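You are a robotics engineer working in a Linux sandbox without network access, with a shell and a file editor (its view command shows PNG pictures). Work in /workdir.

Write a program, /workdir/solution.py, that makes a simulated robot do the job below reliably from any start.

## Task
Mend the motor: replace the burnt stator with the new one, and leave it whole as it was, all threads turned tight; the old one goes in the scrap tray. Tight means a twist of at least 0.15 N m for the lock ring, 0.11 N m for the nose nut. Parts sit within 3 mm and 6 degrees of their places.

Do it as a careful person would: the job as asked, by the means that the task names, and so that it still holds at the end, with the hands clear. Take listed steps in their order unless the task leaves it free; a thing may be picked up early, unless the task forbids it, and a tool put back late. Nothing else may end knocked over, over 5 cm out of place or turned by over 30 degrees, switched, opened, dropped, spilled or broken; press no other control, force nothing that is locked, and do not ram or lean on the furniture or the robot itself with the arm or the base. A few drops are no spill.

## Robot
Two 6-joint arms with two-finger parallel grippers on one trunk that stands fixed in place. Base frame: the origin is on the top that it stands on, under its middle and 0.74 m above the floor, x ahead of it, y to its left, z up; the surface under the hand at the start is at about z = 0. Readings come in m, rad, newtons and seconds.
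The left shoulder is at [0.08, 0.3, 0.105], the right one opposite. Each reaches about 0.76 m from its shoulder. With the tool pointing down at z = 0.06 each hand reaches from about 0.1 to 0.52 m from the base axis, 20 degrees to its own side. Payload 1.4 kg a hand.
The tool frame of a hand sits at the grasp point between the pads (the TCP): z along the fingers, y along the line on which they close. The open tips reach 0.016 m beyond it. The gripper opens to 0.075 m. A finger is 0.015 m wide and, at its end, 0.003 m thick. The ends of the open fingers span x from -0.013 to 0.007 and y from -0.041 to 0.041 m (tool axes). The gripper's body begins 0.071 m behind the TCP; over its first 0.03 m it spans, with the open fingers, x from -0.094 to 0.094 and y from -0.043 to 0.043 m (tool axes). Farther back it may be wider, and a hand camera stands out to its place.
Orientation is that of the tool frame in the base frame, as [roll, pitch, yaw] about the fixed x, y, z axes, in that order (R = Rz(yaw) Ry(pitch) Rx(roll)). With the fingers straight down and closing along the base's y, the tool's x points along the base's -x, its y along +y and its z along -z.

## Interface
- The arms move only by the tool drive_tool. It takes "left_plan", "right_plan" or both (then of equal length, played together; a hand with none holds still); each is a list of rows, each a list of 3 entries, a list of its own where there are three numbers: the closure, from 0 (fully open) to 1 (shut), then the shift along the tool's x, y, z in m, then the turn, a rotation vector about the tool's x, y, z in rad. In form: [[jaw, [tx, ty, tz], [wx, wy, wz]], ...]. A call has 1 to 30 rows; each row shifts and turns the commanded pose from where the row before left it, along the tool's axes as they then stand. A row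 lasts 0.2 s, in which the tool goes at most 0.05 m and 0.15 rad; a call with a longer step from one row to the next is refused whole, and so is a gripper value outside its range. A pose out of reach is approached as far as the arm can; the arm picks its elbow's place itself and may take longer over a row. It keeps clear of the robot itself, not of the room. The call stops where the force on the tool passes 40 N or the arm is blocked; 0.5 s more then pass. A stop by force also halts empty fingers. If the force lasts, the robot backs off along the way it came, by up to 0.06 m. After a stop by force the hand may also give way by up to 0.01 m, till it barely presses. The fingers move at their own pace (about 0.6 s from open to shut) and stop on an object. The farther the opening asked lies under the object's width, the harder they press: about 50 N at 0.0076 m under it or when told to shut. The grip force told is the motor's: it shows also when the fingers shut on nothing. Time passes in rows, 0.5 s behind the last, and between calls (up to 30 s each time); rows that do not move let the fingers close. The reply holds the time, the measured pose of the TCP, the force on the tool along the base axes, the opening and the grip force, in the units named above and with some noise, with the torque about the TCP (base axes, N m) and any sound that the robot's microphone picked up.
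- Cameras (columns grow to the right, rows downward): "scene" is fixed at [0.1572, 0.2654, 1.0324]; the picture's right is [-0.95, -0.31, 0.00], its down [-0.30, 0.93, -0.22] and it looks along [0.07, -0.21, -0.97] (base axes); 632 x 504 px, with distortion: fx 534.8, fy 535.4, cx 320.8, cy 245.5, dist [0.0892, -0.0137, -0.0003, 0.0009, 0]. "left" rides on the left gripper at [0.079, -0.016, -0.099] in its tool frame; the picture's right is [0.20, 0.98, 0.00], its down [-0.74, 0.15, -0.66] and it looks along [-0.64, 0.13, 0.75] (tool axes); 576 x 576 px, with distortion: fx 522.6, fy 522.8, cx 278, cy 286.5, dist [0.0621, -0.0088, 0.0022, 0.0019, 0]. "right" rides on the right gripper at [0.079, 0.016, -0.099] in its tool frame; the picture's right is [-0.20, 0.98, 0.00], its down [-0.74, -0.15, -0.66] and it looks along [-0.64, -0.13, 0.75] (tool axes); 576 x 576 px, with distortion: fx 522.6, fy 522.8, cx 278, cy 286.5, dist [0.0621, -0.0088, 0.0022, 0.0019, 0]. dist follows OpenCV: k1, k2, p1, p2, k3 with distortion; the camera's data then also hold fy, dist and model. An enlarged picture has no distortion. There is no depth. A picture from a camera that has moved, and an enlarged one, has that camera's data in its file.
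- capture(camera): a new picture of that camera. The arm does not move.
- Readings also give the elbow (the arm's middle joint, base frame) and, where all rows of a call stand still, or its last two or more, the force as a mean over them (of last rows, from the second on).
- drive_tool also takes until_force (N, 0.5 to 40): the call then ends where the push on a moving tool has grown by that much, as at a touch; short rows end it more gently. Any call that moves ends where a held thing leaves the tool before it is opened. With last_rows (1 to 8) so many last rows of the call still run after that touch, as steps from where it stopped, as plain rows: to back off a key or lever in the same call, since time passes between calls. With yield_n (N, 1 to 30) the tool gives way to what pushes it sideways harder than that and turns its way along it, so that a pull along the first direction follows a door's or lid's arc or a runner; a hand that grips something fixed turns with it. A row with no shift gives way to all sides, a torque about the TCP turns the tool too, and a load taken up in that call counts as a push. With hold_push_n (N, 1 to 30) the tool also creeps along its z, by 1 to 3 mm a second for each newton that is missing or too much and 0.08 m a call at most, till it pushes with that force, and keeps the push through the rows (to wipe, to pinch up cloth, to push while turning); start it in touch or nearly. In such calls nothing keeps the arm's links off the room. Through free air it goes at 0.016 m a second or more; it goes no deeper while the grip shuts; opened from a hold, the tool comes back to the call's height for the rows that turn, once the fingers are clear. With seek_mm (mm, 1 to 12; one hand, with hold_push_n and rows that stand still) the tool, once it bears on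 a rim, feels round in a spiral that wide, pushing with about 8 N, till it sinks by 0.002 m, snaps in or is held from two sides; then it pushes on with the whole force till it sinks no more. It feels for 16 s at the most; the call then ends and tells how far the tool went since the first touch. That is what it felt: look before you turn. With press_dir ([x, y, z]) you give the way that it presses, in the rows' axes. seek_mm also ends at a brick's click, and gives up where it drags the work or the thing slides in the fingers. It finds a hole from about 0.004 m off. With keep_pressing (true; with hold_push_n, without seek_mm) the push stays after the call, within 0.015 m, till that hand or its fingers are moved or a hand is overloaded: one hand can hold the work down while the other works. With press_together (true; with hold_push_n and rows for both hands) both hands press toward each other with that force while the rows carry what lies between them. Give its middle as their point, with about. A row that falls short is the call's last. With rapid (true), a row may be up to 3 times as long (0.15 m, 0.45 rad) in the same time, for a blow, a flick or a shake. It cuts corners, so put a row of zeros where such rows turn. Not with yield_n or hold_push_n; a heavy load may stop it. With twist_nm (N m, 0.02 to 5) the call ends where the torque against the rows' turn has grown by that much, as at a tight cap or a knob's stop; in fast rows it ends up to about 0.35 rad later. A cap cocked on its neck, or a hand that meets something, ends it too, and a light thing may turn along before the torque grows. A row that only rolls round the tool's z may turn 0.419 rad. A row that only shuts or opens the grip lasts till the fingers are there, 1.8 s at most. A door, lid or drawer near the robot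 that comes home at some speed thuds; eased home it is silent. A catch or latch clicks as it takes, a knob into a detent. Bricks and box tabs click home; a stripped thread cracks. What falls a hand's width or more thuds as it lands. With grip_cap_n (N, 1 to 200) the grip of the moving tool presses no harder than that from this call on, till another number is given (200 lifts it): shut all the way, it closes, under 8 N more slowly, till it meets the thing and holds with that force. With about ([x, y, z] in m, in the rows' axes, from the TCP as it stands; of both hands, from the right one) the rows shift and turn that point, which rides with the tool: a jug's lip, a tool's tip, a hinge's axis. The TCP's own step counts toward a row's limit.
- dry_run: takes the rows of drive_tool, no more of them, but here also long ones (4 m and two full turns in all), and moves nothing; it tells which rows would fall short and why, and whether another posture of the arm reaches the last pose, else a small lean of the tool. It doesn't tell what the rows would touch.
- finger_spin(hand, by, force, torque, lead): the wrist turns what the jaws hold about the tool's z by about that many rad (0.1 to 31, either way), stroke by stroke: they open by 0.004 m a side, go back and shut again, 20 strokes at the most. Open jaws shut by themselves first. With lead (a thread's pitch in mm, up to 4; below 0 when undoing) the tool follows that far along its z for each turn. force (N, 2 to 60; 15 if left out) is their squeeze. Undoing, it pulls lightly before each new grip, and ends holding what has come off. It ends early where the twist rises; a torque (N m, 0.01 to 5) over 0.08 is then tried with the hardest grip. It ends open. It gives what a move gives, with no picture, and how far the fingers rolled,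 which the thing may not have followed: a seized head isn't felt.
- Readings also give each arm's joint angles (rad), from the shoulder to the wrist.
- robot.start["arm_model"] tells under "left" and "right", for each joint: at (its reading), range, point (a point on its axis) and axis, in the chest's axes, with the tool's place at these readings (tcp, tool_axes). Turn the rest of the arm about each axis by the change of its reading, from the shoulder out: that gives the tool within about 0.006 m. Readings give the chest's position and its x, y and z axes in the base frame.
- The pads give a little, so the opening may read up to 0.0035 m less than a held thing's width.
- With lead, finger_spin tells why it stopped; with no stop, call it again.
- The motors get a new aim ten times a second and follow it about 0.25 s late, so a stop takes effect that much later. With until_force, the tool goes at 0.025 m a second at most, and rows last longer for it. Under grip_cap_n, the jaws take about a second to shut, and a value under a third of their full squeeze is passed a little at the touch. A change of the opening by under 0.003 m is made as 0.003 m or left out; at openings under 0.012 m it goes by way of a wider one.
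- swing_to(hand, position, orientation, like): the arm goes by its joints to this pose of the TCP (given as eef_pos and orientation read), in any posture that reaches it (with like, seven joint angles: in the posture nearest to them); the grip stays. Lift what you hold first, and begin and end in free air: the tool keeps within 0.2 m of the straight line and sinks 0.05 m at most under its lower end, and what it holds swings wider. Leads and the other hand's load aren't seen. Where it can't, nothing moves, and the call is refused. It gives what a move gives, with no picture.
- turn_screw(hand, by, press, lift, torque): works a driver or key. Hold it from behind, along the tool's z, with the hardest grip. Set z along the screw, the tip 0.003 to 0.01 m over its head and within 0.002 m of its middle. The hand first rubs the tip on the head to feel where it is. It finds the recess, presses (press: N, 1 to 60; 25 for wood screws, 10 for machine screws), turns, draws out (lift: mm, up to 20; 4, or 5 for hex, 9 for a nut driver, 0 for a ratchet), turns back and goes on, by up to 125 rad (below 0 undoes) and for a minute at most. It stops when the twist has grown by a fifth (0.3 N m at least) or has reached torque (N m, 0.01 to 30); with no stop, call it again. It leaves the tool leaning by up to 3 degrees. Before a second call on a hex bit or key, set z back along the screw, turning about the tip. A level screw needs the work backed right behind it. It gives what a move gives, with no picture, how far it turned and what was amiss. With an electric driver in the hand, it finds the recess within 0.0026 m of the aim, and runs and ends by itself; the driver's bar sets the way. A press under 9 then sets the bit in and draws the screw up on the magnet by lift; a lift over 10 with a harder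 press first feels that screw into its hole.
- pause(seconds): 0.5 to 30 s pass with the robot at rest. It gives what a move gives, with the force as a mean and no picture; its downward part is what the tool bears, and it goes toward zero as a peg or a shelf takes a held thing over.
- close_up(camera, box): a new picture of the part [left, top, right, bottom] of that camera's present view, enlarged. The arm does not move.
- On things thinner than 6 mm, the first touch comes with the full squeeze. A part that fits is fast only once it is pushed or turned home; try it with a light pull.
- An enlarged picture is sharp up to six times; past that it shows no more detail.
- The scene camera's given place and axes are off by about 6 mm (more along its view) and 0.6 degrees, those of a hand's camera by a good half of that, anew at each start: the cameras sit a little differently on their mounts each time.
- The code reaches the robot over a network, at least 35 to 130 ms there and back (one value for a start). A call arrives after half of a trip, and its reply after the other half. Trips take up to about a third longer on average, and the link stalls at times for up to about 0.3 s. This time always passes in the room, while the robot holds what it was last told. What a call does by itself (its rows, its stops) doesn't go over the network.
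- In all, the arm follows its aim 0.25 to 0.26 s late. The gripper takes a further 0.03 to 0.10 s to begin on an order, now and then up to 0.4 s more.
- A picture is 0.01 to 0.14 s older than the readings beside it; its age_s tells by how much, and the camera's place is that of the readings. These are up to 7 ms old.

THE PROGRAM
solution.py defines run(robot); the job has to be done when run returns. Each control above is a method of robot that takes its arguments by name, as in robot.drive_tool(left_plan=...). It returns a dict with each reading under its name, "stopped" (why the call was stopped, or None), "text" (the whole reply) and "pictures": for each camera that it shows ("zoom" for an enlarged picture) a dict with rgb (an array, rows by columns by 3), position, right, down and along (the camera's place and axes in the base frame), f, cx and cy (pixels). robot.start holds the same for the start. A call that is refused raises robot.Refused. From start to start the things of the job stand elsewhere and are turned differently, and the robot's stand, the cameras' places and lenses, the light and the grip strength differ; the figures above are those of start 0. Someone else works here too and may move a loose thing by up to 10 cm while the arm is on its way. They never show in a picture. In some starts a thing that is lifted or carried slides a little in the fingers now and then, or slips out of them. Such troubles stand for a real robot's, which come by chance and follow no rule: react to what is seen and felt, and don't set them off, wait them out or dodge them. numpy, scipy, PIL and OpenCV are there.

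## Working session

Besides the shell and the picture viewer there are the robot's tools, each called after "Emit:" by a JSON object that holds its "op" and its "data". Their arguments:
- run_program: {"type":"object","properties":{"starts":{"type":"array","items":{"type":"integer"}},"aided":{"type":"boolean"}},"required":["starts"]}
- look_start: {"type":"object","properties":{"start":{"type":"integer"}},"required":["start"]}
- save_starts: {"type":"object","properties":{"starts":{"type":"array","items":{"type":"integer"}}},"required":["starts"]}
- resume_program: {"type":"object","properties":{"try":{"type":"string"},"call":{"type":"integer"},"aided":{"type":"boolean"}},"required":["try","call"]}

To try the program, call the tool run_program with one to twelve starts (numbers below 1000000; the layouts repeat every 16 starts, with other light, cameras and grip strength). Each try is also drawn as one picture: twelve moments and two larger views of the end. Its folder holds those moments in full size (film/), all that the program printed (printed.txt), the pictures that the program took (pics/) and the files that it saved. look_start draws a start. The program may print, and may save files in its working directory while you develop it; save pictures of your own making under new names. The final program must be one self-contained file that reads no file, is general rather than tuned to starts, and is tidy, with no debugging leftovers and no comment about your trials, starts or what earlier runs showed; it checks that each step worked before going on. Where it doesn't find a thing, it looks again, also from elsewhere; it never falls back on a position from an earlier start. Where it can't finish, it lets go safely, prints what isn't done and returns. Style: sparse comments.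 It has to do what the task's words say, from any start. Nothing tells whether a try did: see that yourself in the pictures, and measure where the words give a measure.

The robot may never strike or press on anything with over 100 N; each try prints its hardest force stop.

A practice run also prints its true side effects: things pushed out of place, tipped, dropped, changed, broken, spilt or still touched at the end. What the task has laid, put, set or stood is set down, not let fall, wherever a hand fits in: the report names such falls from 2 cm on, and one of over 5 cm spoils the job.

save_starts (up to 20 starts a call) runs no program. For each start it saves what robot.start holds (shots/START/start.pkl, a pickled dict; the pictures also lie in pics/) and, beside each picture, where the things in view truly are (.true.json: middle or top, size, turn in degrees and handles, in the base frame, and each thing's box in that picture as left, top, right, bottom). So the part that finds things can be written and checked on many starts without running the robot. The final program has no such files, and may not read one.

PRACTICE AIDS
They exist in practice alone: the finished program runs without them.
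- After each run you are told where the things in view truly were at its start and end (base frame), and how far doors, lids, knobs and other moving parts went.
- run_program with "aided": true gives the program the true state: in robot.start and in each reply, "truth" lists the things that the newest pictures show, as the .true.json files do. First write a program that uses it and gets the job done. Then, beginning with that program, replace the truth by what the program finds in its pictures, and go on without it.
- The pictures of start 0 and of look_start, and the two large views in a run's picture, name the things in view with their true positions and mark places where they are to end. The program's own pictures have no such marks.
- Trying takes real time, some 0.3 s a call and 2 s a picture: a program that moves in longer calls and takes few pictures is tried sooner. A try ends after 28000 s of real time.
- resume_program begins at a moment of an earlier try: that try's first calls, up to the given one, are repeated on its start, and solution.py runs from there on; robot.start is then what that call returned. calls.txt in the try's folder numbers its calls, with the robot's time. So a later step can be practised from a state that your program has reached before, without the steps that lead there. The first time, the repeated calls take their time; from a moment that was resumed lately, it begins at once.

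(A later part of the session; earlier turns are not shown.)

```bash
cd /workdir; sed -n 1,380p src/40_job.py
```

```text
# ---------------------------------------------------------------- what stands on the table

LEANS = np.arange(-6, 9) * 0.075
ANY_LEAN = {lean: abs(lean) for lean in np.arange(-8, 12) * 0.075}
ROLLS = np.arange(-10, 11) * 0.195
FIRM, HARD = 35, 200
TRAY_FLOOR = 4 * MM


def is_upright(pose):
    return pose[2, 2] > np.cos(0.1)


def opening(kind):
    return min(OPEN, 2 * kind.radius + 20 * MM)


def right_way_up(kind, pose, tool):
    """A part with like ends is taken to have its foot toward the fingertips."""
    return pose @ frame(UP * kind.height, DOWN) if kind.two_way and pose[:3, 2] @ tool[:3, 2] > 0 else pose


def pick_pose(kind, pose, yaw, lean, shallow):
    """Tool pose for taking a loose part, with the fingertips at its foot or just past its middle."""
    if kind is PROPELLER:
        yaw += wrap(bearing(pose[:2, 0]) - yaw, np.pi)
    centre, low = middle(kind, pose), lowest(kind, pose) + 0.8 * MM
    if not shallow:
        return grip_pose(centre[:2], low + (kind.tips - 0.8 * MM) * (kind is BELL), yaw, lean)
    tool = hand_down((0, 0), 0, yaw, lean)
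    tool = shifted(tool, centre - apply(tool, [0, 0, TIP - 4.5 * MM]))
    return shifted(tool, UP * max(low - 0.5 * MM - apply(tool, FINGER[:, 0])[:, 2].min(), 0))


class Bench:
    """What is known of the things on the table."""
    MAP = cells(0.32) + [0.22, 0.32, 0]

    def __init__(self, hand):
        self.hand = hand
        self.stack = {kind: kind.seat for kind in (NUT, WASHER, PROPELLER, BELL, SPACER, RING, OLD)}
        self.places = {}
        self.tray = self.leaflet = None
        self.blades = 0.0
        self.bare = np.zeros(self.MAP.shape[:2], bool)

    @property
    def axis(self):
        return self.hand.motor[:2, 3]

    def things(self, but):
        stacked = {kind: flat(self.axis, self.blades, z) for kind, z in {BASE: 0, **self.stack}.items()}
        return [(kind, pose) for kind, pose in {**self.places, **stacked}.items() if kind not in but]

    def solids(self, but):
        """Upright prisms: pose, half sides, corner radius and height."""
        motor = self.hand.motor
        solids = [(motor, PLATE[:2], 0, PLATE[2]), (motor, 0, 4 * MM, SHAFT_TIP)]
        for kind, pose in self.things(but):
            centre = middle(kind, pose)
            outline = BLADES if kind is PROPELLER else (0, kind.radius)
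            solids.append((flat(centre, bearing(pose[:2, 0])), *outline, 2 * centre[2] - lowest(kind, pose)))
        return solids

    def in_tray(self, points):
        """How far the points lie inside the tray's rim."""
        if self.tray is None:
            return -1.0
        return -beyond(apply(inverse(self.tray), points), TRAY.half, TRAY.radius)

    def off_leaflet(self, points):
        """How far the points lie before or beside the leaflet's sloping face."""
        if self.leaflet is None:
            return np.ones(1)
        x, y, z = apply(inverse(self.leaflet), points).T
        return np.maximum(abs(x) - 0.215, 0.342 * z - 0.94 * (y + LEAFLET.half[1]))

    def under_blades(self, kind, point, spare=5 * MM):
        """Whether a part that goes on after the propeller would lie under it here."""
        local = apply(inverse(flat(self.axis, self.blades)), point)
        return kind in (WASHER, NUT) and beyond(local, *BLADES) < kind.radius + spare

    def clearance(self, points, but=None, floor=-1.0):
        """The least distance from the points to anything that rises above floor."""
        z = points[:, 2]
        gaps = [np.maximum(beyond(apply(inverse(pose), points), half, radius), z - top)
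                for pose, half, radius, top in self.solids([but]) if top > floor + 4 * MM]
        gaps.append(np.maximum(abs(self.in_tray(points) - 3 * MM) - 4 * MM, z - 25 * MM))
        return min(np.min(gaps), self.off_leaflet(points).min())

    def floors(self, kind, spot, eye):
        """Heights at which a part that shows at this spot may rest: on the table, or on or against a thing."""
        floors = np.arange(-4 * MM, SHAFT_TIP, 4 * MM)
        points = spot + (eye - spot) * floors[:, None] / (eye - spot)[2]
        borne = (floors < 5 * MM) | (self.in_tray(points) > -kind.radius) & (floors < 25 * MM)
        for pose, half, radius, top in self.solids([kind]):
            borne |= (beyond(apply(inverse(pose), points), half, radius) < kind.radius) & (floors < top + 10 * MM)
        return floors[borne]

    def without_known(self, view, but):
        """The view with the held part masked, and every other whose place is known."""
        hand, view = self.hand, copy.copy(view)
        for kind, pose in self.things([but]) + ([(hand.held, hand.pose @ hand.hold)] if hand.held else []):
            view.hidden = view.hidden | covered(view, kind.bulk, pose)
        return view

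    def sight(self, kind, view, near, reach, least=0.45):
        """The pose of a loose part, or of the tray, within reach of a place in this view; None if it is not there."""
        masked = self.without_known(view, kind)
        if kind is TRAY:
            return next(iter(TRAY.find([masked], near, reach, HALF_TURN)), None)
        found = []
        # A part that lies on another one shows only in the whole view, where a stranger is sooner taken for it.
        for seen, doubt in ((masked, 0), (view, 0.1)):
            for worth, pose in self.likenesses(kind, seen, near, reach):
                found.append((worth - doubt, pose))
                if worth - doubt > 0.72:
                    break
            worth, pose = max(found, key=first, default=(0, None))
            if worth > least:
                return self.along_blades([view], pose) if kind is PROPELLER else pose
        return None

    def likenesses(self, kind, view, near, reach):
        """Merit and pose of what looks like the part, first where it was last seen."""
        edges = Edges(view)
        if kind in self.places:
            known = self.places[kind]
            spread = [3 * MM] * 3 + [0.01 if is_upright(known) else 0.08] * 3
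            match, pose = edges.fit(kind, [shifted(known, UP * z) for z in (-3 * MM, 0, 3 * MM)], lattice(X, Y, 10 * MM), spread)
            yield merit(view, kind, match, pose), pose
        for spot in kind.patch.find([view], near, reach, HALF_TURN if kind is PROPELLER else (0.0,), count=3):
            spot = shifted(spot, UP * kind.patch.level)
            if self.off_leaflet(spot[:3, 3]) > 0:
                match, pose = edges.lying(kind, spot, self.floors(kind, spot[:3, 3], view.pose[:3, 3]))
                yield merit(view, kind, match, pose), pose

    @staticmethod
    def along_blades(views, pose, swing=6):
        """The propeller's pose with its x axis turned onto the blades."""
        yaw = bearing(pose[:2, 0])
        found = PROPELLER.patch.find(views, pose[:2, 3], CELL / 4, yaw + np.arange(-swing, swing + 0.1) * DEG, pose[2, 3])
        return pose @ frame(R=turn(UP * (bearing(found[0][:2, 0]) - yaw))) if found else pose

    def hide_shaft(self, view, kind, foot):
        """Mask the stretch of the shaft that stands out of a part."""
        top = foot + kind.height
        for radius, end in ((4.2 * MM, SHAFT_TIP), (7.6 * MM, SLEEVE_TOP)):
            if top < end:
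                view.hidden |= covered(view, lathe([(radius, top + MM), (radius, end)]), self.hand.motor)
        return view

    def level_on_shaft(self, kind, view):
        """The height of the part's foot if this view shows it on the shaft, else None."""
        self.hide_shaft(view, kind, kind.seat + 2 * MM)
        rises = UP * np.arange(-2 * MM, SHAFT_TIP + MM - kind.seat, MM / 3)[:, None]
        match, pose = Edges(view).fit(kind, [flat(self.axis, 0, kind.seat)], rises, [0.2 * MM, 0.2 * MM, MM] + [0.005] * 3)
        least, fill = (0.25, 0.15) if kind.vivid else (0.45, 0.3)
        return pose[2, 3] if match > least and colour_shares(view, kind, pose)[0] > fill else None

    def still_bare(self, view, kind, pose):
        """Whether this view shows only mat where the part is to stand; if not, the map is put right."""
        mat, seen = laid_flat([self.without_known(view, kind)], is_mat, self.MAP)
        near = norm((self.MAP - middle(kind, pose))[..., :2], 2) < kind.radius + 15 * MM
        taken = near & (cv2.blur(seen - mat, (3, 3)) > 0.9)
        self.bare &= ~taken
        return not taken.any()

    def free_spots(self, kind, rolls, now):
        """Places and hand yaws for laying a part on bare mat, those near the motor and the present roll first."""
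        room = ndimage.distance_transform_edt(np.pad(self.bare, 1))[1:-1, 1:-1] * CELL
        outline = np.linspace(-0.115, 0.115, 17) if kind is PROPELLER else np.zeros(1)
        spots = [(self.hand.chain.base + r * heading(az), az + roll, abs(roll - now))
                 for r in np.arange(0.2, 0.38, 0.02) for az in np.arange(-0.9, 1.3, 0.07) for roll in rolls]
        for xy, yaw, _ in sorted(spots, key=lambda spot: norm(spot[0] - self.axis) + 0.04 * spot[2]):
            points = np.r_[xy, 0] + np.r_[heading(yaw), 0] * outline[:, None]
            index = np.clip(np.round((points - self.MAP[0, 0])[:, :2] / CELL), 0, len(room) - 1).astype(int)
            if room[tuple(index.T)].min() > kind.radius + 30 * MM and self.clearance(points, kind) > kind.radius + 35 * MM:
                if not self.under_blades(kind, points[0], 35 * MM):
                    yield xy, yaw


# ---------------------------------------------------------------- the job

NEAR_SWEEP = [(0.19, az, 0.19, 0, 0.2) for az in (0.8, 0.4, 0, -0.4, -0.8, -1.15)]
FAR_SWEEP = [(0.25, az, 0.24, 0, 0.5) for az in (-1.1, -0.7, -0.3, 0.1, 0.5, 0.9)]
INNER_SWEEP = [(0.19, az, 0.15, roll, 0) for az, roll in ((0.4, 1.5), (0.4, -1.5), (-0.4, -1.5), (-1.1, -1.5))]


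class Job:
    def __init__(self, robot):
        self.robot, self.hand = robot, Hand(robot)
        self.bench = Bench(self.hand)
        self.scene_shift = np.zeros(3)
        self.yaws = {}
        self.todo = [('take off', kind) for kind in self.bench.stack]
        self.todo += [('put on', kind) for kind in (NEW, RING, SPACER, BELL, PROPELLER, WASHER, NUT)]

    def mend(self, leave=0):
        while len(self.todo) > leave:
            verb, kind = self.todo[0]
            self.persist(self.take_off if verb == 'take off' else self.put_on, kind)
            self.todo.pop(0)

    def uncover(self, kind):
        """Take the propeller off again to move a part that lies under its blades."""
        above, leave = [part for part in (WASHER, PROPELLER) if part in self.bench.stack], len(self.todo)
        self.todo[:0] = [('take off', part) for part in above + [kind]] + [('put on', part) for part in above[::-1]]
        self.mend(leave)

    def persist(self, step, kind):
        for attempt in range(9):
            try:
                if self.hand.held and kind not in self.bench.stack:
                    if step == self.put_on and attempt % 2 == 0:
                        self.park(kind)
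                elif attempt:
                    self.recover(kind)
                return step(kind)
            except Mishap as mishap:
                reason = str(mishap)
        raise Trouble(reason)

    def recover(self, kind):
        """Find out where the part is after a mishap."""
        hand, bench = self.hand, self.bench
        here = hand.pose[:2, 3]
        hand.open(opening(kind))
        if kind in bench.stack or norm(here - bench.axis) < 0.05:
            if self.inspect(kind, above=SHAFT_TIP + 10 * MM):
                return
        self.search(kind, bench.places[kind][:2, 3] if kind in bench.places else here)

    def retire(self):
        """Put down what is held and take the hand clear."""
        hand = self.hand
        kind = hand.held
        try:
            if kind and kind not in self.bench.stack:
                self.park(kind)
        except (Mishap, Trouble):
            pass
        hand.open(OPEN)
        hand.travel(hand_down(hand.chain.base + [0.26, 0], 0.15, 0))

    # -- looking round

    def scene(self):
        view = View(self.robot.capture(camera='scene')['pictures']['scene'])
        view.pose = shifted(view.given, self.scene_shift)
        return view

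    def sweep(self, lookouts):
        hand = self.hand
        for r, az, z, roll, lean in lookouts:
            pose = self.choose([hand_down(hand.chain.base + r * heading(az), z, az + roll, lean)], OPEN, spare=0.0)
            if pose is not None:
                hand.travel(pose)
                yield hand.look()

    def watch(self, xy, rolls):
        """A view from above a place, or None if the arm cannot get there."""
        hand, az = self.hand, self.hand.azimuth(xy)
        poses = (backed(grip_pose(xy - short * heading(az + roll), 0, az + roll, lean), z)
                 for z, short in ((0.124, 0.025), (0.09, 0.01)) for roll in rolls for lean in (0, 0.15, 0.3, 0.45, -0.2))
        pose = self.choose(poses, hand.width, spare=0.04)
        if pose is None:
            return None
        hand.travel(pose)
        return hand.look()

    def survey(self):
        hand, bench = self.hand, self.bench
        scene, views, seated = self.scene(), [], False
        for lookouts in (NEAR_SWEEP, FAR_SWEEP, INNER_SWEEP):
            views += self.sweep(lookouts)
            seated = seated or hand.learn_seat(views)
            close = seated and (self.find_motor([scene]) or self.find_motor(views))
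            if close:
                break
        else:
            raise Trouble('the fingertips or the motor cannot be made out')
        for view in views + close:
            view.pose = hand.camera(view, hand.state)
        yaw = hand.state[hand.MOTOR][2]
        for plate in PLATE_PATCH.find([scene], bench.axis, 0.03, [yaw]):
            self.scene_shift = hand.motor[:3, 3] - plate[:3, 3]
            scene.pose = shifted(scene.given, self.scene_shift)
        views += close + [scene]
        bench.blades = bearing(bench.along_blades(views[:-1], flat(bench.axis, yaw, PROPELLER.seat), 90)[:2, 0])
        bench.bare = cv2.blur(laid_flat(views, is_mat, bench.MAP)[0], (3, 3)) > 0.25
        bench.leaflet = next(iter(LEAFLET.find(views, (0.48, 0), 0.25, np.arange(-200, -40, 4) * DEG)), None)
        bench.tray = next(iter(TRAY.find(views, (0.25, 0.05), 0.3, HALF_TURN)), None)
        spots = self.spots(NEW, views)
        self.search(NEW, spots[0] if spots else None)

    def find_motor(self, views):
        """Close views of the motor's plate that agree with each other; none if it is not found."""
        hand = self.hand
        for plate in PLATE_PATCH.find(views, hand.chain.base + 0.33 * heading(-0.4), 0.25, HALF_TURN, count=2):
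            before, close = (hand.state.copy(), hand.cov), []
            for roll in (0, -0.9, 0.9, 0):
                view = self.watch(plate[:2, 3], [roll])
                if view and not close:
                    guess = plate_near(view, plate)
                    hand.state[hand.MOTOR] = *guess[:2, 3], bearing(guess[:2, 0])
                if view and hand.learn_plate(view, rough=True):
                    close, plate = close + [view], hand.motor
            if len(close) > 1:
                return close
            hand.state, hand.cov = before
        return []

    def spots(self, kind, views):
        """Places within the arm's reach where the views show the colour and size of a thing."""
        patch, base = TRAY if kind is TRAY else kind.patch, self.hand.chain.base
        yaws = HALF_TURN[::3] if kind in (TRAY, PROPELLER) else (0.0,)
        found = (pose[:3, 3] for pose in patch.find(views, base + [0.15, -0.1], 0.45, yaws, count=6))
        return [at[:2] for at in found if 0.09 < norm(at[:2] - base) < 0.55 and self.bench.off_leaflet(at) > 0][:3]

    def guesses(self, kind, near):
        if near is not None:
            yield near
        yield from self.spots(kind, [self.scene()])
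        for view in self.sweep(NEAR_SWEEP + FAR_SWEEP + INNER_SWEEP):
            yield from self.spots(kind, [view])
        yield from self.spots(kind, [self.scene()])

    def search(self, kind, near):
        """Look for a loose part or the tray until it is seen from above."""
        self.bench.places.pop(kind, None)
        for least, rolls in ((0.68, (0, 0.8, -0.8, 1.5, -1.5)), (0.58, (1.5, 0.8, -0.8)), (0.45, (-1.5, -0.8, 0.8))):
            tried = []
            for guess in self.guesses(kind, near):
                if all(norm(guess - xy) > 15 * MM for xy in tried):
                    tried.append(guess)
                    if self.look_for(kind, guess, rolls, least):
                        return
        raise Trouble('the %s cannot be found' % ('scrap tray' if kind is TRAY else kind.name))

    def look_for(self, kind, guess, rolls, least):
        bench = self.bench
        view = self.watch(guess, rolls)
        pose = view and bench.sight(kind, view, guess, 0.12, least)
        if pose is None:
            return False
        if kind is TRAY:
            bench.tray = pose
        elif self.closely(kind, view, pose)[0] + kind.ragged > least - 0.15:
            bench.places[kind] = pose
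        return kind is TRAY or kind in bench.places

    def closely(self, kind, view, pose):
        """The match and the pose of a loose part in an enlarged picture."""
        spread = [2 * MM] * 3 + [0.01 if is_upright(pose) else 0.05] * 3
        return Edges(self.hand.zoom(view, kind, pose)).sharpen(kind, pose, spread)

    def choose(self, poses, width, but=None, floor=-1.0, spare=0.1, least=2 * MM):
        """The first of the tool poses that is clear of everything and within reach; tight fits come last."""
        hand, points, tight = self.hand, hand_points(width), []
        for pose in poses:
            at = apply(pose, points)
            room = min(self.bench.clearance(at, but, floor), at[points[:, 2] < -0.06, 2].min())
            if least < room <= 12 * MM:
                tight.append((-room, pose))
            elif room > 12 * MM and hand.margin(pose) > spare and hand.can_reach(pose):
                return pose
        tight = (pose for _, pose in sorted(tight, key=first))
        return next((pose for pose in tight if hand.margin(pose) > spare and hand.can_reach(pose)), None)

    # -- on the table

    def fetch(self, kind):
        """Pick a part up so that it can go on the shaft; one that lies badly is first stood on a better spot."""
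        for _ in range(4):
            leans = {lean: cost for cost, _, lean in reversed(self.shaft_grips(kind))}
            pose = self.bench.places[kind]
            if is_upright(pose) and self.pick(kind, leans):
```

```bash
cd /workdir; sed -n 381,760p src/40_job.py
```

```text
                return
            if self.pick(kind, ANY_LEAN):
                self.park(kind)
            elif self.bench.under_blades(kind, middle(kind, pose), 40 * MM):
                self.uncover(kind)
            else:
                raise Mishap('the %s lies out of reach' % kind.name)
        raise Trouble('the %s cannot be stood upright' % kind.name)

    def pick(self, kind, leans):
        """Take a loose part with one of the leans, which come with their costs. False if no grip is possible."""
        hand, bench = self.hand, self.bench
        pose = bench.places[kind]
        if PROPELLER in bench.stack and bench.under_blades(kind, middle(kind, pose)):
            return False
        az, options = hand.azimuth(pose[:2, 3]), []
        for yaw, lean, shallow in itertools.product(az + ROLLS, leans, (False, True) if is_upright(pose) else (True,)):
            tool = pick_pose(kind, pose, yaw, lean, shallow)
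            _, askew, upward = (inverse(tool) @ right_way_up(kind, pose, tool))[:3, 2]
            cost = leans[lean] + 0.1 * abs(wrap(hand_yaw(tool) - self.yaws.get(kind, az))) + 2 * shallow
            if abs(askew) < 0.4 and abs(wrap(hand_yaw(tool) - yaw)) < 0.1:
                options.append((cost + (0 if is_upright(pose) else 6 * upward + 3 * abs(askew)), tool, yaw, lean, shallow))
        if abs(hand.width - opening(kind)) > 3 * MM:
            hand.open(opening(kind))
        tool = self.choose((option[1] for option in sorted(options, key=first)), opening(kind), kind, lowest(kind, pose),
                           least=-2 * MM if leans is ANY_LEAN else 2 * MM)
        if tool is None:
            return False
        grip = next(option[2:] for option in options if option[1] is tool)
        for rise, go in ((0.045, hand.travel), (0.012, hand.move)):
            go(backed(tool, rise))
            view = hand.look()
            seen = bench.sight(kind, view, middle(kind, pose)[:2], 0.02)
            if seen is None or abs(seen[:3, 2] @ pose[:3, 2]) < 0.9 or norm(middle(kind, seen) - middle(kind, pose)) > 15 * MM:
                raise Mishap('the %s is not where it was' % kind.name)
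            if rise < 0.02:
                match, sharp = self.closely(kind, view, seen)
                seen = sharp if match > 0.3 else seen
            pose = bench.places[kind] = seen
            tool = pick_pose(kind, pose, *grip)
        hand.come_down(tool, (6 * MM, 2.5 * MM, 0))
        hand.shut(kind, right_way_up(kind, pose, hand.pose), FIRM)
        del bench.places[kind]
        hand.shift(UP * 12 * MM, step=0.01)
        return True

    def rest_pose(self, xy, floor, yaw, lean):
        """Tool pose at which the held part, or else a fingertip, just touches the floor at xy."""
        hand = self.hand
        tool = hand_down((0, 0), 0, yaw, lean)
        low = min(lowest(hand.held, tool @ hand.hold), apply(tool, FINGER[:, 0])[:, 2].min() + 0.5 * MM)
        return shifted(tool, np.r_[xy - middle(hand.held, tool @ hand.hold)[:2], floor - low])

    def park(self, kind):
        """Stand the held part on bare mat. If it cannot be righted yet, lay it so that the next grip can."""
        hand = self.hand
        lean, roll = hand.lean, hand.stance(hand.pose)[3]
        if abs(lean) > 1.25:
            lean -= np.sign(lean) * np.pi / 2
        rolls = (-1.5, 1.5) if abs(hand.lean) > 0.65 else ROLLS[::2]
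        spots = self.bench.free_spots(kind, rolls, roll)
        tool = self.choose((self.rest_pose(xy, 0, yaw, np.clip(lean, -0.65, 0.65)) for xy, yaw in spots), opening(kind))
        if tool is None:
            raise Trouble('there is no room for the ' + kind.name)
        hand.travel(backed(tool, 0.05))
        if not self.bench.still_bare(hand.look(), kind, tool @ hand.hold):
            raise Mishap('something lies in the way')
        self.set_down(kind, tool, opening(kind))

    def scrap(self, kind):
        hand, bench = self.hand, self.bench
        width, lean = 2 * kind.radius + 12 * MM, wrap(hand.lean, np.pi / 2)
        options = sorted((abs(tip) + 0.1 * abs(roll), roll, tip) for roll in ROLLS for tip in (0, 0.15, 0.3, -0.15, -0.3))
        if bench.tray is None:
            self.search(TRAY, None)
        for _ in range(4):
            xy = bench.tray[:2, 3]
            poses = (self.rest_pose(xy, TRAY_FLOOR, hand.azimuth(xy) + roll, lean + tip) for _, roll, tip in options)
            tool = self.choose(poses, width)
            if tool is None:
                raise Trouble('the scrap tray is out of reach')
            hand.travel(backed(tool, 0.05))
            tray = bench.sight(TRAY, hand.look(), xy, 0.03)
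            if tray is None:
                self.search(TRAY, xy)
                continue
            bench.tray = tray
            if norm(tray[:2, 3] - xy) < 7 * MM:
                break
        else:
            raise Mishap('the scrap tray is not where it was')
        self.set_down(kind, tool, width)
        hand.dropped = False
        if bench.sight(TRAY, hand.look(), xy, 0.01) is None:
            self.search(TRAY, xy)
            self.search(kind, xy)
        if not self.lies_well(kind):
            raise Mishap('the %s is not in the tray' % kind.name)

    def set_down(self, kind, tool, width):
        """Lower the held part until it bears, let go and see that it stands there."""
        hand, bench = self.hand, self.bench
        hand.travel(shifted(tool, UP * 12 * MM))
        for step in np.array([14, 4, 4, 4]) * MM:
            if hand.shift(UP * -step, step=0.005) > 2 * MM - step:
                break
        pose = hand.pose @ hand.hold
        if hand.pose[2, 3] - tool[2, 3] > 10 * MM:
            bench.bare[norm(bench.MAP - pose[:3, 3], 2) < 0.05] = False
            raise Mishap('something lies in the way')
        hand.drive([hand.read])
        hand.open(width)
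        bench.places[kind], self.yaws[kind] = pose, hand_yaw(tool)
        hand.move(backed(hand.pose, kind.height + 0.02))
        seen = bench.sight(kind, hand.look(), middle(kind, pose)[:2], 0.02)
        if seen is None:
            raise Mishap('the %s did not stay where it was put' % kind.name)
        bench.places[kind] = seen

    # -- on the shaft

    def within_reach(self, kind, z, rolls, lean):
        axis = self.bench.axis
        return all(self.hand.margin(grip_pose(axis, z + kind.tips, self.hand.azimuth(axis) + roll, lean)) > 0.06 for roll in rolls)

    def stroke(self, kind, lean):
        """How far the hand can turn a threaded part to either side."""
        z = kind.seat + kind.turns * PITCH + 5 * MM
        return next((half for half in np.arange(1.95, 0.5, -0.15) if self.within_reach(kind, z, np.array([1, -1, 0, 0.5]) * half, lean)), 0)

    def shaft_grips(self, kind, leans=LEANS):
        """Cost, roll and lean of the grips with which a part can go up and down the shaft, the cheapest first."""
        blades = wrap(self.bench.blades - self.hand.azimuth(self.bench.axis), np.pi)
        rolls = (blades, blades - np.sign(blades) * np.pi) if kind is PROPELLER else (0, 1.5, -1.5)
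        grips = []
        for lean in leans:
            roll = next((roll for roll in rolls if self.within_reach(kind, SHAFT_TIP + 12 * MM, [roll], lean)), None)
            half = self.stroke(kind, lean) if kind.turns and roll is not None else 2
            if roll is not None and half:
                grips.append((abs(lean) + 0.05 * abs(roll) + 2 - half, roll, lean))
        return sorted(grips)

    def inspect(self, kind, grip=None, above=0.0):
        """Look at the part on the shaft from just above, with open fingers. False if it is not there."""
        hand, bench = self.hand, self.bench
        if grip is None:
            grips = self.shaft_grips(kind)
            if not grips:
                raise Trouble('the motor is out of reach')
            grip = grips[0][1:]
        if abs(hand.width - opening(kind)) > 3 * MM:
            hand.open(opening(kind))
        for rise in (8 * MM, 20 * MM):
            z = max(kind.seat + kind.height, above) + rise
            hand.travel(grip_pose(bench.axis, z, hand.azimuth(bench.axis) + grip[0], grip[1]))
            view = hand.look()
            hand.learn_plate(view)
            level = bench.level_on_shaft(kind, view)
            if level is not None:
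                bench.places.pop(kind, None)
                bench.stack[kind] = kind.seat if level < kind.seat + 2 * MM else level
                return True
        bench.stack.pop(kind, None)
        return False

    def grasp(self, kind, force, roll=None):
        """Close on a part on the shaft, from just above it or after a stroke."""
        hand, bench = self.hand, self.bench
        az, z = hand.azimuth(bench.axis), bench.stack[kind]
        now, lean = wrap(hand_yaw(hand.pose) - az), LEANS[abs(LEANS + hand.stance(hand.pose)[5]).argmin()]
        if roll is None:
            roll = now
        else:
            rolls = np.linspace(now, roll, int(abs(roll - now) / 0.27) + 2)
            hand.move(*(grip_pose(bench.axis, z + kind.tips + 4 * MM, az + a, lean) for a in rolls), swing=0.3, rest=1, rapid=True)
            hand.learn_plate(hand.look())
        hand.come_down(grip_pose(bench.axis, z + kind.tips, az + roll, lean), (6 * MM, 2.5 * MM, 0) if roll == now else (0,))
        hand.shut(kind, flat(bench.axis, az + roll, z), force)

    def twirl(self, roll, bias, **options):
        """Turn the held part along its thread to this roll, bearing up or down by bias. True if it came tight."""
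        hand, axis = self.hand, self.bench.axis
        az, foot = hand.azimuth(axis), hand.foot
        now = wrap(hand_yaw(hand.pose) - az)
        rolls = np.linspace(now, roll, int(abs(roll - now) / 0.14) + 2)[1:]
        poses = (hand.carry_pose(axis, foot + bias + (a - now) / (2 * np.pi) * PITCH, az + a) for a in rolls)
        tight = hand.drive([hand.as_read(pose) for pose in poses], **options)
        kind = hand.held
        level = self.bench.stack[kind] + (wrap(hand_yaw(hand.pose) - az) - now) / (2 * np.pi) * PITCH
        self.bench.stack[kind] = np.clip(level, kind.seat, kind.seat + kind.turns * PITCH)
        return tight

    def comes_away(self, foot):
        """Pull lightly at the held part: whether it rises clear of the height that its thread would keep it at."""
        hand = self.hand
        hand.shift(UP * (foot + 12 * MM - hand.foot - (hand.aim - hand.read)[2, 3]), step=0.006)
        if hand.foot > foot + 4 * MM:
            return True
        hand.drive([hand.read])
        return False

    def lies_well(self, kind):
        """Whether a part that has come off may stay where it is."""
        bench, pose = self.bench, self.bench.places[kind]
        in_tray = bench.in_tray(middle(kind, pose)) > 15 * MM
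        if kind is OLD:
            return in_tray and not self.hand.dropped
        on_mat = not in_tray and lowest(kind, pose) < 4 * MM and abs(pose[2, 2]) > 0.99
        return on_mat and not bench.under_blades(kind, middle(kind, pose), 30 * MM)

    def take_off(self, kind):
        hand, bench = self.hand, self.bench
        if kind in bench.stack:
            if not self.inspect(kind):
                raise Mishap('the %s is not on the shaft' % kind.name)
            if kind.turns:
                self.unscrew(kind)
            else:
                self.grasp(kind, FIRM)
            del bench.stack[kind]
            yaw = hand_yaw(hand.pose)
            hand.move(*(hand.carry_pose(bench.axis, z, yaw) for z in np.linspace(hand.foot, SHAFT_TIP + 12 * MM, 4)[1:]), step=0.015)
        elif not hand.held:
            if self.lies_well(kind):
                return
            if not self.pick(kind, ANY_LEAN):
                if kind is OLD and bench.in_tray(middle(kind, bench.places[kind])) < 15 * MM:
                    raise Mishap('the %s lies out of reach' % kind.name)
                return
        if kind is OLD:
            self.scrap(kind)
        else:
            self.park(kind)

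    def unscrew(self, kind):
        hand = self.hand
        half = self.stroke(kind, -hand.stance(hand.pose)[5])
        for _ in range(int(kind.turns * np.pi / half) + 5):
            self.grasp(kind, HARD, -half)
            foot = hand.foot + half / np.pi * PITCH
            self.twirl(half, 2 * MM)
            if self.comes_away(foot):
                return
            hand.open(opening(kind))
        raise Trouble('the %s does not come off' % kind.name)

    def put_on(self, kind):
        hand, bench = self.hand, self.bench
        start = kind.seat + kind.turns * PITCH
        if kind not in bench.stack:
            if not hand.held:
                self.fetch(kind)
            self.offer(kind)
        elif bench.stack[kind] > start + 2 * MM:
            self.grasp(kind, FIRM)
            self.press(start)
        if kind.turns:
            self.screw_on(kind)
        elif hand.held:
            hand.drive([hand.read])
        grip = wrap(hand_yaw(hand.pose) - hand.azimuth(bench.axis)), -hand.stance(hand.pose)[5]
        hand.open(opening(kind))
        if not self.inspect(kind, grip) or bench.stack[kind] != kind.seat:
            raise Mishap('the %s is not home' % kind.name)

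    def measure(self):
        """See where the shaft is and how the part sits in the fingers."""
        hand, kind = self.hand, self.hand.held
        view = hand.look()
        hand.learn_plate(view)
        tool, foot = hand.pose, hand.foot
        pose, axes, edges = tool @ hand.hold, tool[:3, :3], Edges(self.bench.hide_shaft(view, kind, foot))
        # The fingers mirror in the nut and blur its width, and with it its distance: it is taken to slide only along them.
        free = kind is not NUT
        spread = [2 * MM if free else 0.2 * MM, MM, 2 * MM, 0.01, 0.03, 0.01]
        poses = [nudged(pose, np.r_[axes[:, 1] * y, axes[:, 1] * tilt * free]) for y in (0, -MM, MM) for tilt in (0, -0.1, 0.1)]
        pose = edges.fit(kind, poses, lattice(axes[:, 0] * (1 if free else 0.1), axes[:, 2], 7 * MM, 0.7 * MM), spread, axes)[1]
        edges = Edges(self.bench.hide_shaft(hand.zoom(view, kind, pose), kind, foot))
        match, pose = edges.sharpen(kind, pose, spread, axes, 4 * free, np.arange(-3, 4) * 0.025)
        if match > 0.35:
            hand.hold = inverse(tool) @ pose

    def offer(self, kind):
        """Slide the held part down the shaft, to its seat or to the start of its thread."""
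        hand, bench = self.hand, self.bench
        grips = self.shaft_grips(kind, [hand.lean]) if abs(hand.lean) < 0.7 else []
        if not grips:
            self.park(kind)
            raise Mishap('the %s needs another grip' % kind.name)
        roll = grips[0][1]
        if kind.turns:
            rolls = np.arange(self.stroke(kind, hand.lean), 0, -0.15)
            roll = next((a for a in rolls if self.within_reach(kind, SHAFT_TIP + 10 * MM, [a], hand.lean)), roll)
        yaw = hand.azimuth(bench.axis) + roll
        if kind is PROPELLER:
            yaw -= wrap(bearing((hand.pose @ hand.hold)[:2, 0]) - hand_yaw(hand.pose), np.pi)
        lean = hand.lean
        hand.travel(hand.carry_pose(bench.axis, SHAFT_TIP + 10 * MM, yaw))
        self.measure()
        if abs(hand.lean - lean) > 0.1:
            raise Mishap('the %s has turned in the fingers' % kind.name)
        if kind.mouth < SHAFT_TIP:
            hand.come_down(hand.carry_pose(bench.axis, SHAFT_TIP, yaw), [3 * MM])
            hand.move(hand.carry_pose(bench.axis, kind.mouth + 10 * MM, yaw), step=0.012)
            self.measure()
        hand.come_down(hand.carry_pose(bench.axis, kind.mouth, yaw), (6 * MM, 3.5 * MM, 1.5 * MM))
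        start = kind.seat + kind.turns * PITCH
        if kind is NUT:
            # Its thread starts too near the tip to tell by height; the first turn shows whether it is on.
            hand.bear_down(9 * MM)
            hand.feel_round(2.5 * MM, 4.5 * MM)
        else:
            self.press(start)
        bench.stack[kind] = start

    def press(self, z):
        """Ease the held part down the shaft to height z; where it catches, feel round for the way in."""
        hand, radii = self.hand, [2.5 * MM, 4 * MM, 5.5 * MM]
        while hand.foot > z + MM:
            before = hand.foot
            hand.bear_down(np.clip(before - z + 5 * MM, 8 * MM, 11 * MM))
            if hand.foot > max(before - 3 * MM, z + MM):
                if not radii:
                    raise Mishap('the %s does not go down the shaft' % hand.held.name)
                hand.feel_round(radii.pop(0))
                if hand.foot < z + 2.5 * MM:
                    return

    def screw_on(self, kind):
        hand, bench = self.hand, self.bench
        half, fresh = self.stroke(kind, -hand.stance(hand.pose)[5]), hand.held
        if not half:
            raise Mishap('the hand cannot turn here')
        for _ in range(int(kind.turns * np.pi / half) + 5):
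            if not hand.held:
                self.grasp(kind, FIRM, half)
            tight = self.twirl(-half, -4 * MM if fresh else -2 * MM, twist_nm=kind.twist + 0.04)
            if fresh and self.comes_away(hand.foot):
                del bench.stack[kind]
                raise Mishap('the thread of the %s did not catch' % kind.name)
            fresh = False
            hand.drive([hand.read])
            hand.open(opening(kind))
            if tight and self.tighten(kind):
                return
        raise Trouble('the %s does not come tight' % kind.name)

    def tighten(self, kind):
        """Wind the part up against its seat to about twice the twist asked for. False if it turns freely."""
        hand, axis = self.hand, self.bench.axis
        self.grasp(kind, HARD, 0.4)
        yaw, foot = hand_yaw(hand.pose), hand.foot
        for angle in np.arange(0.025, 0.6, 0.025):
            hand.drive([hand.as_read(hand.carry_pose(axis, foot, yaw - angle))], rest=2)
            if hand.twist > 2 * kind.twist + 0.02:
                return True
        hand.open(opening(kind))
        return False


def run(robot):
    job = Job(robot)
    try:
        job.survey()
        job.mend()
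    except (Mishap, Trouble, robot.Refused) as trouble:
        print('Stopped: %s. Not done: %s.' % (trouble, ', '.join('%s the %s' % (verb, kind.name) for verb, kind in job.todo)))
    try:
        job.retire()
    except (Mishap, robot.Refused) as trouble:
        print('The hand is not drawn back: %s.' % trouble)
```

```bash
cd /workdir; cat src/dev_tail.py; cat dl.sh sy.sh vm.py td.py vw.py mk.py
```

```text
import pickle as _pk, time as _tm, io as _io, base64 as _b64, zlib as _zl, sys as _sys
np.set_printoptions(linewidth=220, suppress=True, precision=1)
_LOG = []
_TXT = []
_CK = {}
_VIEWS = []
_P = []
_J = []
_RESUME = None
_KINDS = ('NUT', 'WASHER', 'PROPELLER', 'BELL', 'SPACER', 'RING', 'OLD', 'NEW', 'TRAY', 'BASE')
_DEPTH = [0]


def say(*a):
    _TXT.append('#%d t%d ' % ((_P[0].n, _P[0].clock) if _P else (0, 0)) + ' ' * _DEPTH[0] + ' '.join(('%.2f' % x) if isinstance(x, float) else str(x) for x in a))


class _Pick(_pk.Pickler):
    def persistent_id(s, o):
        if isinstance(o, _Proxy): return 'robot'
        if isinstance(o, (Kind, Patch)): return next(k for k in _KINDS if globals()[k] is o)
        if isinstance(o, type) and o.__module__ == _Proxy.__module__ and globals().get(o.__name__) is o: return o.__name__


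class _Unpick(_pk.Unpickler):
    def persistent_load(s, k):
        return _P[0] if k == 'robot' else globals()[k]


def _dump(obj):
    b = _io.BytesIO(); _Pick(b, 4).dump(obj); return _zl.compress(b.getvalue())


def checkpoint(tag, obj):
    _CK[tag] = (_P[0].n, _dump((_P[0].n, _P[0].truth, obj)))


def truth(name):
    t = _P[0].truth.get('long propeller' if name == 'propeller' else name)
    return t and '{%s z%s yaw %s tilt %s n%d}' % (t['centre'][:2], t['foot_top_z'][0], t['yaw'], t['tilt'], t['n'])


class _Proxy:
    def __init__(s, robot):
        s._r = robot; s.start = robot.start; s.Refused = robot.Refused; s.n = 0; s.truth = {}; s.clock = 0
        s._keep('start', {}, robot.start)

    def _keep(s, name, kw, r):
        s.clock = r.get('clock', s.clock)
        for t in r.get('truth', []):
            if 'centre' in t: s.truth[t['name']] = dict(t, n=s.n)
        _LOG.append((s.n, name, kw, {k: (v if k != 'pictures' else {c: {a: b for a, b in p.items() if a != 'rgb'} for c, p in v.items()}) for k, v in r.items()}))

    def __getattr__(s, name):
        f = getattr(s._r, name)

        def g(**kw):
            r = f(**kw); s.n += 1; s._keep(name, kw, r)
            extra = [l for l in r['text'].split('\n') if l and not l.startswith(('left_', 'right_', 'chest', 'clock', 'left joints', 'truth', 'stops so far', 'every row'))]
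            if name not in ('capture', 'close_up') and (r.get('stopped') or extra):
                say('!!', name, str(extra)[:230])
            return r
        return g


def _short(x):
    if isinstance(x, Kind): return x.name.split()[-1]
    if isinstance(x, np.ndarray) and x.shape == (4, 4): return 'T%s tilt %.0f yaw %.0f' % (x[:3, 3] * 1e3, np.degrees(np.arccos(min(1, abs(x[2, 2])))), bearing(x[:2, 0]) / DEG)
    if isinstance(x, np.ndarray) and x.shape == (2,): return str(x * 1e3)
    if isinstance(x, (bool, np.bool_)) or x is None: return str(x)
    if isinstance(x, (float, int, np.floating)): return '%.4g' % x
    if isinstance(x, tuple) and len(x) < 4: return '(' + ' '.join(_short(v) for v in x) + ')'
    return '.'


def _state():
    h = _J[0].hand; s = h.stance(h.pose)
    t = '| tcp%s r%.2f l%.2f w%.1f' % (np.r_[s[:2] - h.motor[:2, 3], s[2]] * 1e3, s[3], -s[5], h.width * 1e3)
    if h.held: t += ' foot%s hold%s %.1f' % (((h.pose @ h.hold)[:3, 3] - h.motor[:3, 3]) * 1e3, h.hold[:3, 3] * 1e3, h.lean / DEG)
    return t + ' tw%.2f' % h.twist


def _trace(cls, name, enter=False, state=True, real=False):
    f = getattr(cls, name)

    def g(self, *a, **kw):
        head = name + '(' + ' '.join(_short(x) for x in a) + ')'
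        if enter: say(head); _DEPTH[0] += 1
        try:
            r = f(self, *a, **kw)
        except (Mishap, Trouble) as e:
            if not getattr(e, 'told', 0): say('** %s in %s: %s' % (type(e).__name__, head, str(e)[:150]), _state()); e.told = 1
            raise
        finally:
            if enter: _DEPTH[0] -= 1
        if not enter: say(head, '->', _short(r), _state() if state else '', (truth(a[0].name) or '') if real and isinstance(a[0], Kind) else '')
        return r
    setattr(cls, name, g)


for _n in 'uncover survey take_off put_on recover search fetch pick park scrap offer unscrew screw_on retire'.split(): _trace(Job, _n, True)
for _n in 'twirl comes_away measure press tighten set_down'.split(): _trace(Job, _n)
_trace(Hand, 'shut'); _trace(Hand, 'feel_round'); _trace(Hand, 'learn_seat', state=False)
_trace(Bench, 'still_bare', state=False); _trace(Bench, 'sight', state=False, real=True); _trace(Bench, 'level_on_shaft', state=False, real=True); _trace(Edges, 'sharpen', state=False)
_look, _learn, _persist, _scene = Hand.look, Hand.learn_plate, Job.persist, Job.scene


def _keepview(h, v, tag):
    v.rec = dict(n=_P[0].n, tag=tag, name=_J[0].todo[0][1].name if _J[0].todo else None, gain=v.gain, f=v.f, c=v.c, k=v.k, pose=v.pose, given=v.given, q=h.q, play=h.swivel - h.q[0], tool=h.pose, motor=h.motor, width=h.width, hold=h.hold if h.held else None, truth=dict(_P[0].truth))
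    _VIEWS.append(v.rec); return v


def _learn2(h, v, *a, **kw):
    before = h.pose; ok = _learn(h, v, *a, **kw); d = gap(h.pose, before)
    v.rec.update(pose=v.pose, tool=h.pose, motor=h.motor)
    if not ok or kw or norm(d[:3]) > 1.2 * MM: say('plate', ok, d * ([1e3] * 3 + [57.3] * 3), h.state[h.MOTOR] * [1e3, 1e3, 57.3])
    return ok


def _persist2(job, step, kind):
    checkpoint(job.todo[0][0].split()[1] + '_' + kind.name.split()[-1], job)
    return _persist(job, step, kind)


Hand.look = lambda h, box=None: _keepview(h, _look(h, box), _sys._getframe(1).f_code.co_name if not box else 'zoom_' + _sys._getframe(2).f_code.co_name)
_zoom = Hand.zoom


def _zoom2(h, view, kind, pose):
    v = _zoom(h, view, kind, pose); v.rec['part'] = pose; return v


Hand.zoom = _zoom2
Job.scene = lambda job: _keepview(job.hand, _scene(job), 'scene')
Hand.learn_plate, Job.persist = _learn2, _persist2
_init = Job.__init__
Job.__init__ = lambda job, robot: (_J.append(job), _init(job, robot))[1]
_run = run


def run(robot):
    p = _Proxy(robot); _P.append(p); t = _tm.time(); c = _tm.process_time()
    try:
        if _RESUME:
            p.n, p.truth, job = _Unpick(_io.BytesIO(_zl.decompress(_b64.b64decode(_RESUME)))).load()
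            _J.append(job)
            if 'resume' in globals(): resume(p, job)
            else: job.mend(); job.retire()
        else:
            _run(p)
    except Exception:
        import traceback; say(traceback.format_exc()); print(traceback.format_exc()[-600:])
    finally:
        say('real', round(_tm.time() - t), 'cpu', round(_tm.process_time() - c), 'calls', p.n)
        if _J: checkpoint('end', _J[0])
        _pk.dump(_LOG, open('log.pkl', 'wb')); _pk.dump(_CK, open('ck.pkl', 'wb')); open('say.txt', 'w').write('\n'.join(_TXT) + '\n')
        _pk.dump(_VIEWS, open('views.pkl', 'wb'))


_DROP = 0.0
_travel = Hand.travel
_dropped = set()


def _travel2(h, goal):
    job = _J[0]
    if not hasattr(h, 'rng'): h.rng = np.random.default_rng(int(abs(h.mount[0, 3] * 1e7 + _P[0].start['pictures']['left']['rgb'].sum() // 1000)) + 2)
    route = h.route(goal)
    if h.held and job.todo and len(route) > 5 and (job.todo[0][0], h.held.name) not in _dropped:
        _dropped.add((job.todo[0][0], h.held.name))
        if h.rng.random() < _DROP:
            h.move(*route[:h.rng.integers(1, len(route) + 1)])
            tilt = h.rng.choice([0, 0, 0, 0, 0, 0, 0.25, -0.25]) if h.pose[2, 3] > 0.125 and h.held is not PROPELLER else 0
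            if tilt: h.move(h.pose @ frame(R=turn(Y * tilt)))
            say('@@ DROP', h.held.name, 'tilt', tilt, _state())
            h.jaw = 0.0
            h.drive([h.aim])
    return _travel(h, goal)


Hand.travel = _travel2
#!/bin/bash
# dl.sh run : drops and mishaps
grep '@@\|\*\*\|force' runs/$1/say.txt | grep -v dry_run | sed 's/ tilt 0 / /g;s/  */ /g;s/Mishap in //' | cut -c1-${W:-150} | head -${N:-30}
#!/bin/bash
# sy.sh run from to
grep -v 'twirl\|comes_away(.*False\|learn_seat\|dry_run' runs/$1/say.txt | awk -v a=${2:-0} -v b=${3:-9999} '{n=substr($1,2)+0; if(n>=a&&n<=b)print}' | sed 's/ tilt 0//g;s/ -> None |/ |/;s/  */ /g' | cut -c1-${W:-190}
import sys
from lib import *
from mont import mont
import numpy as np
ims=[];lab=[]
for a in sys.argv[2:]:
    run,ns=a.split(':');N={v['n']:v for v in views(run)}
    for n in ns.split(','):
        ims.append(np.array(Image.open(N[int(n)]['file']).convert('RGB')));lab.append(run[4:]+':'+n)
mont(ims,'tmp/m.png',int(sys.argv[1]),1600//int(sys.argv[1]),lab)
# sight on given views, bench rebuilt from the truth: td.py run:n[:kind] ...
from z1 import *
import time
class H: pass
NAME=lambda k:'long propeller' if k is PROPELLER else k.name
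ims=[]
for a in sys.argv[1:]:
    r,n=a.split(':')[:2];v={v['n']:v for v in views(r)}[int(n)]
    T=v['truth'];h=H();h.motor=v['motor'];h.held=None;b=Bench(h);b.stack={};k=K[v['name']]
    for o in K.values():
        t=T.get(NAME(o))
        if not t or o is k: continue
        P=flat(t['centre'][:2],t['yaw']*DEG,t['foot_top_z'][0])
        if norm(P[:2,3]-b.axis)<0.015: b.stack[o]=o.seat; b.blades=t['yaw']*DEG if o is PROPELLER else b.blades
        elif P[2,3]<0.01: b.places[o]=P
    t=T['scrap tray'];b.tray=flat(t['centre'][:2],t['yaw']*DEG);t=T[NAME(k)]
    w=as_view(g,v);t0=time.time();p=b.sight(k,w,np.array(t['centre'][:2])+.03,0.12,0.45);t1=time.time()
    print(a,'truth',t['centre'],t['tilt'],'seen',None if p is None else (middle(k,p).round(3).tolist(),round(np.degrees(np.arccos(min(1,p[2,2]))))),'%.1fs'%(t1-t0),[[round(float(x[0]),2) for x in b.likenesses(k,u,np.array(t['centre'][:2])+.03,.12)] for u in (b.without_known(w,k),w)])
    ims.append(draw(w,k,p) if p is not None else np.clip(w.rgb,0,255).astype(np.uint8))
mont(ims,'tmp/m.png',4,400)
import sys
from lib import *
from mont import mont
V=views(sys.argv[1])
if len(sys.argv)==2:
    print(' '.join('%d:%s/%s'%(v['n'],v['tag'],(v['name'] or '').split(' ')[-1]) for v in V))
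else:
    N={v['n']:v for v in V}; a=sys.argv[3:]; box=None
    if ',' in a[0]: box=tuple(map(int,a.pop(0).split(',')))
    import numpy as np
    ims=[np.array(Image.open(N[int(i)]['file']).convert('RGB').crop(box)) for i in a]
    mont(ims,'tmp/m.png',int(sys.argv[2]),1500//int(sys.argv[2]),a)
# usage: mk.py "files" [run tag]
import sys,pickle,base64,ast
src=''.join(open('/workdir/src/'+f+'.py').read() for f in sys.argv[1].split())+open('/workdir/src/dev_tail.py').read()
if len(sys.argv)>2:
    n,b=pickle.load(open('/workdir/runs/%s/ck.pkl'%sys.argv[2],'rb'))[sys.argv[3]]
    src=src.replace('_RESUME = None','_RESUME = %r'%base64.b64encode(b).decode());print('resume at call',n)
ast.parse(src);open('/workdir/solution.py','w').write(src)
import os
if os.environ.get('DROP'):
    src=src.replace('_DROP = 0.0','_DROP = '+os.environ['DROP']);open('/workdir/solution.py','w').write(src)
```

```bash
cd /workdir; for r in 48 55; do echo == $r; N=14 ./dl.sh 028_start$r; done; grep -n 'put_on(ring' runs/028_start48/say.txt | head -3;  grep -n 'put_on(ring' runs/028_start55/say.txt | head -3
```

```text
== 48
#147 t216 @@ DROP propeller washer | tcp[-34.8 138.9 103.7] r0.00 l-0.01 w23.6 foot[-35.9 139.3 85.4] hold[ 1.1 0. 18.4] -0.2 tw0.02
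#148 t218 ** park(washer): the part slipped out of the fingers | tcp[-34.8 139.8 103.5] r0.01 l-0.01 w74.9 tw0.01
#163 t234 @@ DROP propeller | tcp[ 59.1 153.1 137.5] r1.86 l0.00 w22.8 foot[ 59.1 153.2 120.3] hold[-0. 0. 17.2] -0.1 tw-0.08
#164 t235 ** park(propeller): the part slipped out of the fingers | tcp[ 59.4 154.1 137.4] r1.87 l0.00 w74.9 tw-0.01
#181 t254 @@ DROP rotor bell tilt 0.25 | tcp[ -1.9 4.1 131.6] r-0.01 l-0.06 w52.8 foot[ -2.9 5. 106.4] hold[-0.4 0. 25.2] -0.3 tw-0.06
#182 t255 ** park(bell): the part slipped out of the fingers | tcp[ -2. 3.7 131.7] r-0.01 l-0.06 w74.9 tw-0.02
#224 t312 @@ DROP brass spacer tilt 0.00 | tcp[-55. 8.8 136.2] r0.00 l-0.01 w14.8 foot[-56.3 10.1 118.9] hold[ 1.8 0. 17.3] 0.0 tw0.04
#225 t314 ** park(spacer): the part slipped out of the fingers | tcp[-55.8 8.4 136.2] r0.00 l-0.01 w74.9 tw0.01
#302 t423 @@ DROP lock ring tilt 0.25 | tcp[-38.9 241.9 140.2] r1.95 l-0.23 w25.8 foot[-36.4 237.8 121.2] hold[ 0.2 0. 19.6] 0.0 tw0.01
#303 t425 ** park(ring): the part slipped out of the fingers | tcp[-38.7 241.3 139.9] r1.95 l-0.24 w74.9 tw0.03
#396 t527 @@ DROP lock ring | tcp[-48.7 307.7 69.5] r-1.56 l0.01 w25.8 foot[-48.6 308. 52.2] hold[ 0.5 0. 17.3] 0.9 tw-0.01
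#397 t528 ** park(ring): the part slipped out of the fingers | tcp[-48.6 306.7 67.9] r-1.56 l0.01 w74.9 tw0.00
#427 t567 ** screw_on(ring): the thread of the lock ring did not catch | tcp[-0.1 0.4 58.9] r-1.95 l0.01 w26.6 foot[-0.5 -0.5 41.9] hold[-0.7 0.5 17.1
#464 t611 ** screw_on(ring): the thread of the lock ring did not catch | tcp[-1.8 -0.8 60.3] r-1.94 l-0.03 w25.8 foot[-0.5 -0.7 43.7] hold[ 0.7 0.6 16
== 55
#210 t286 @@ DROP propeller | tcp[-87.5 122.2 134.2] r0.75 l0.15 w23.0 foot[-87.5 122.2 112. ] hold[ 3.3 0. 22. ] 8.9 tw-0.04
#211 t287 ** park(propeller): the part slipped out of the fingers | tcp[-88. 123.9 133.9] r0.75 l0.15 w75.0 tw-0.01
#227 t307 @@ DROP rotor bell | tcp[-102.6 216.2 104.7] r-0.01 l0.22 w52.4 foot[-102.7 216.4 74.7] hold[ 6.7 0. 29.3] 13.2 tw0.04
#228 t308 ** park(bell): the part slipped out of the fingers | tcp[-102.4 216.2 104.7] r-0.00 l0.22 w74.5 tw0.02
#302 t421 @@ DROP lock ring tilt 0.25 | tcp[-59.2 6.4 138.9] r1.95 l-0.11 w26.8 foot[-59.2 1.3 119.6] hold[ 2.8 0. 19.8] 8.7 tw0.05
#303 t423 ** park(ring): the part slipped out of the fingers | tcp[-59.7 7. 138.6] r1.95 l-0.11 w74.5 tw0.00
#340 t462 @@ DROP burnt stator tilt 0.00 | tcp[-24.9 -7.2 131.7] r-0.05 l0.14 w41.0 foot[-24. -7.8 110.2] hold[ 1.9 0. 21.5] 8.4 tw0.04
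#341 t463 ** scrap(stator): the part slipped out of the fingers | tcp[-24.8 -7.1 131.2] r-0.05 l0.13 w75.0 tw0.00
#431 t565 @@ DROP new stator | tcp[-12.4 -84.2 123.7] r-0.03 l0.27 w40.7 foot[-11.4 -85.4 105.9] hold[ 3.2 0. 17.6] 12.6 tw0.02
#432 t566 ** offer(stator): the part slipped out of the fingers | tcp[-13.1 -83.9 124.9] r-0.03 l0.27 w74.7 tw-0.04
#467 t606 ** press(0.022): the new stator does not go down the shaft | tcp[ 1.7 -0.9 63.2] r0.00 l0.31 w40.5 foot[ 1.9 -1.2 43.7] hold[ 5.5 -0.3 18.7]
#532 t679 ** screw_on(ring): the thread of the lock ring did not catch | tcp[-0.8 0.5 63.7] r-1.94 l0.14 w26.6 foot[-0.6 0.1 44.8] hold[ 2.5 0.4 18.7]
#546 t700 ** screw_on(ring): the thread of the lock ring did not catch | tcp[-1.9 0.7 64.4] r-1.95 l0.14 w26.6 foot[-1.3 0.1 45.6] hold[ 2.7 0.8 18.6]
#582 t745 ** screw_on(ring): the thread of the lock ring did not catch | tcp[-0.7 0.2 62.7] r-1.94 l0.15 w26.4 foot[-0.9 0.4 44.1] hold[ 2.7 -0.2 18.5
173:#381 t509 put_on(ring)
187:#402 t534 put_on(ring)
209:#437 t577 put_on(ring)
225:#506 t646 put_on(ring)
242:#532 t679 put_on(ring)
257:#556 t710 put_on(ring)
```

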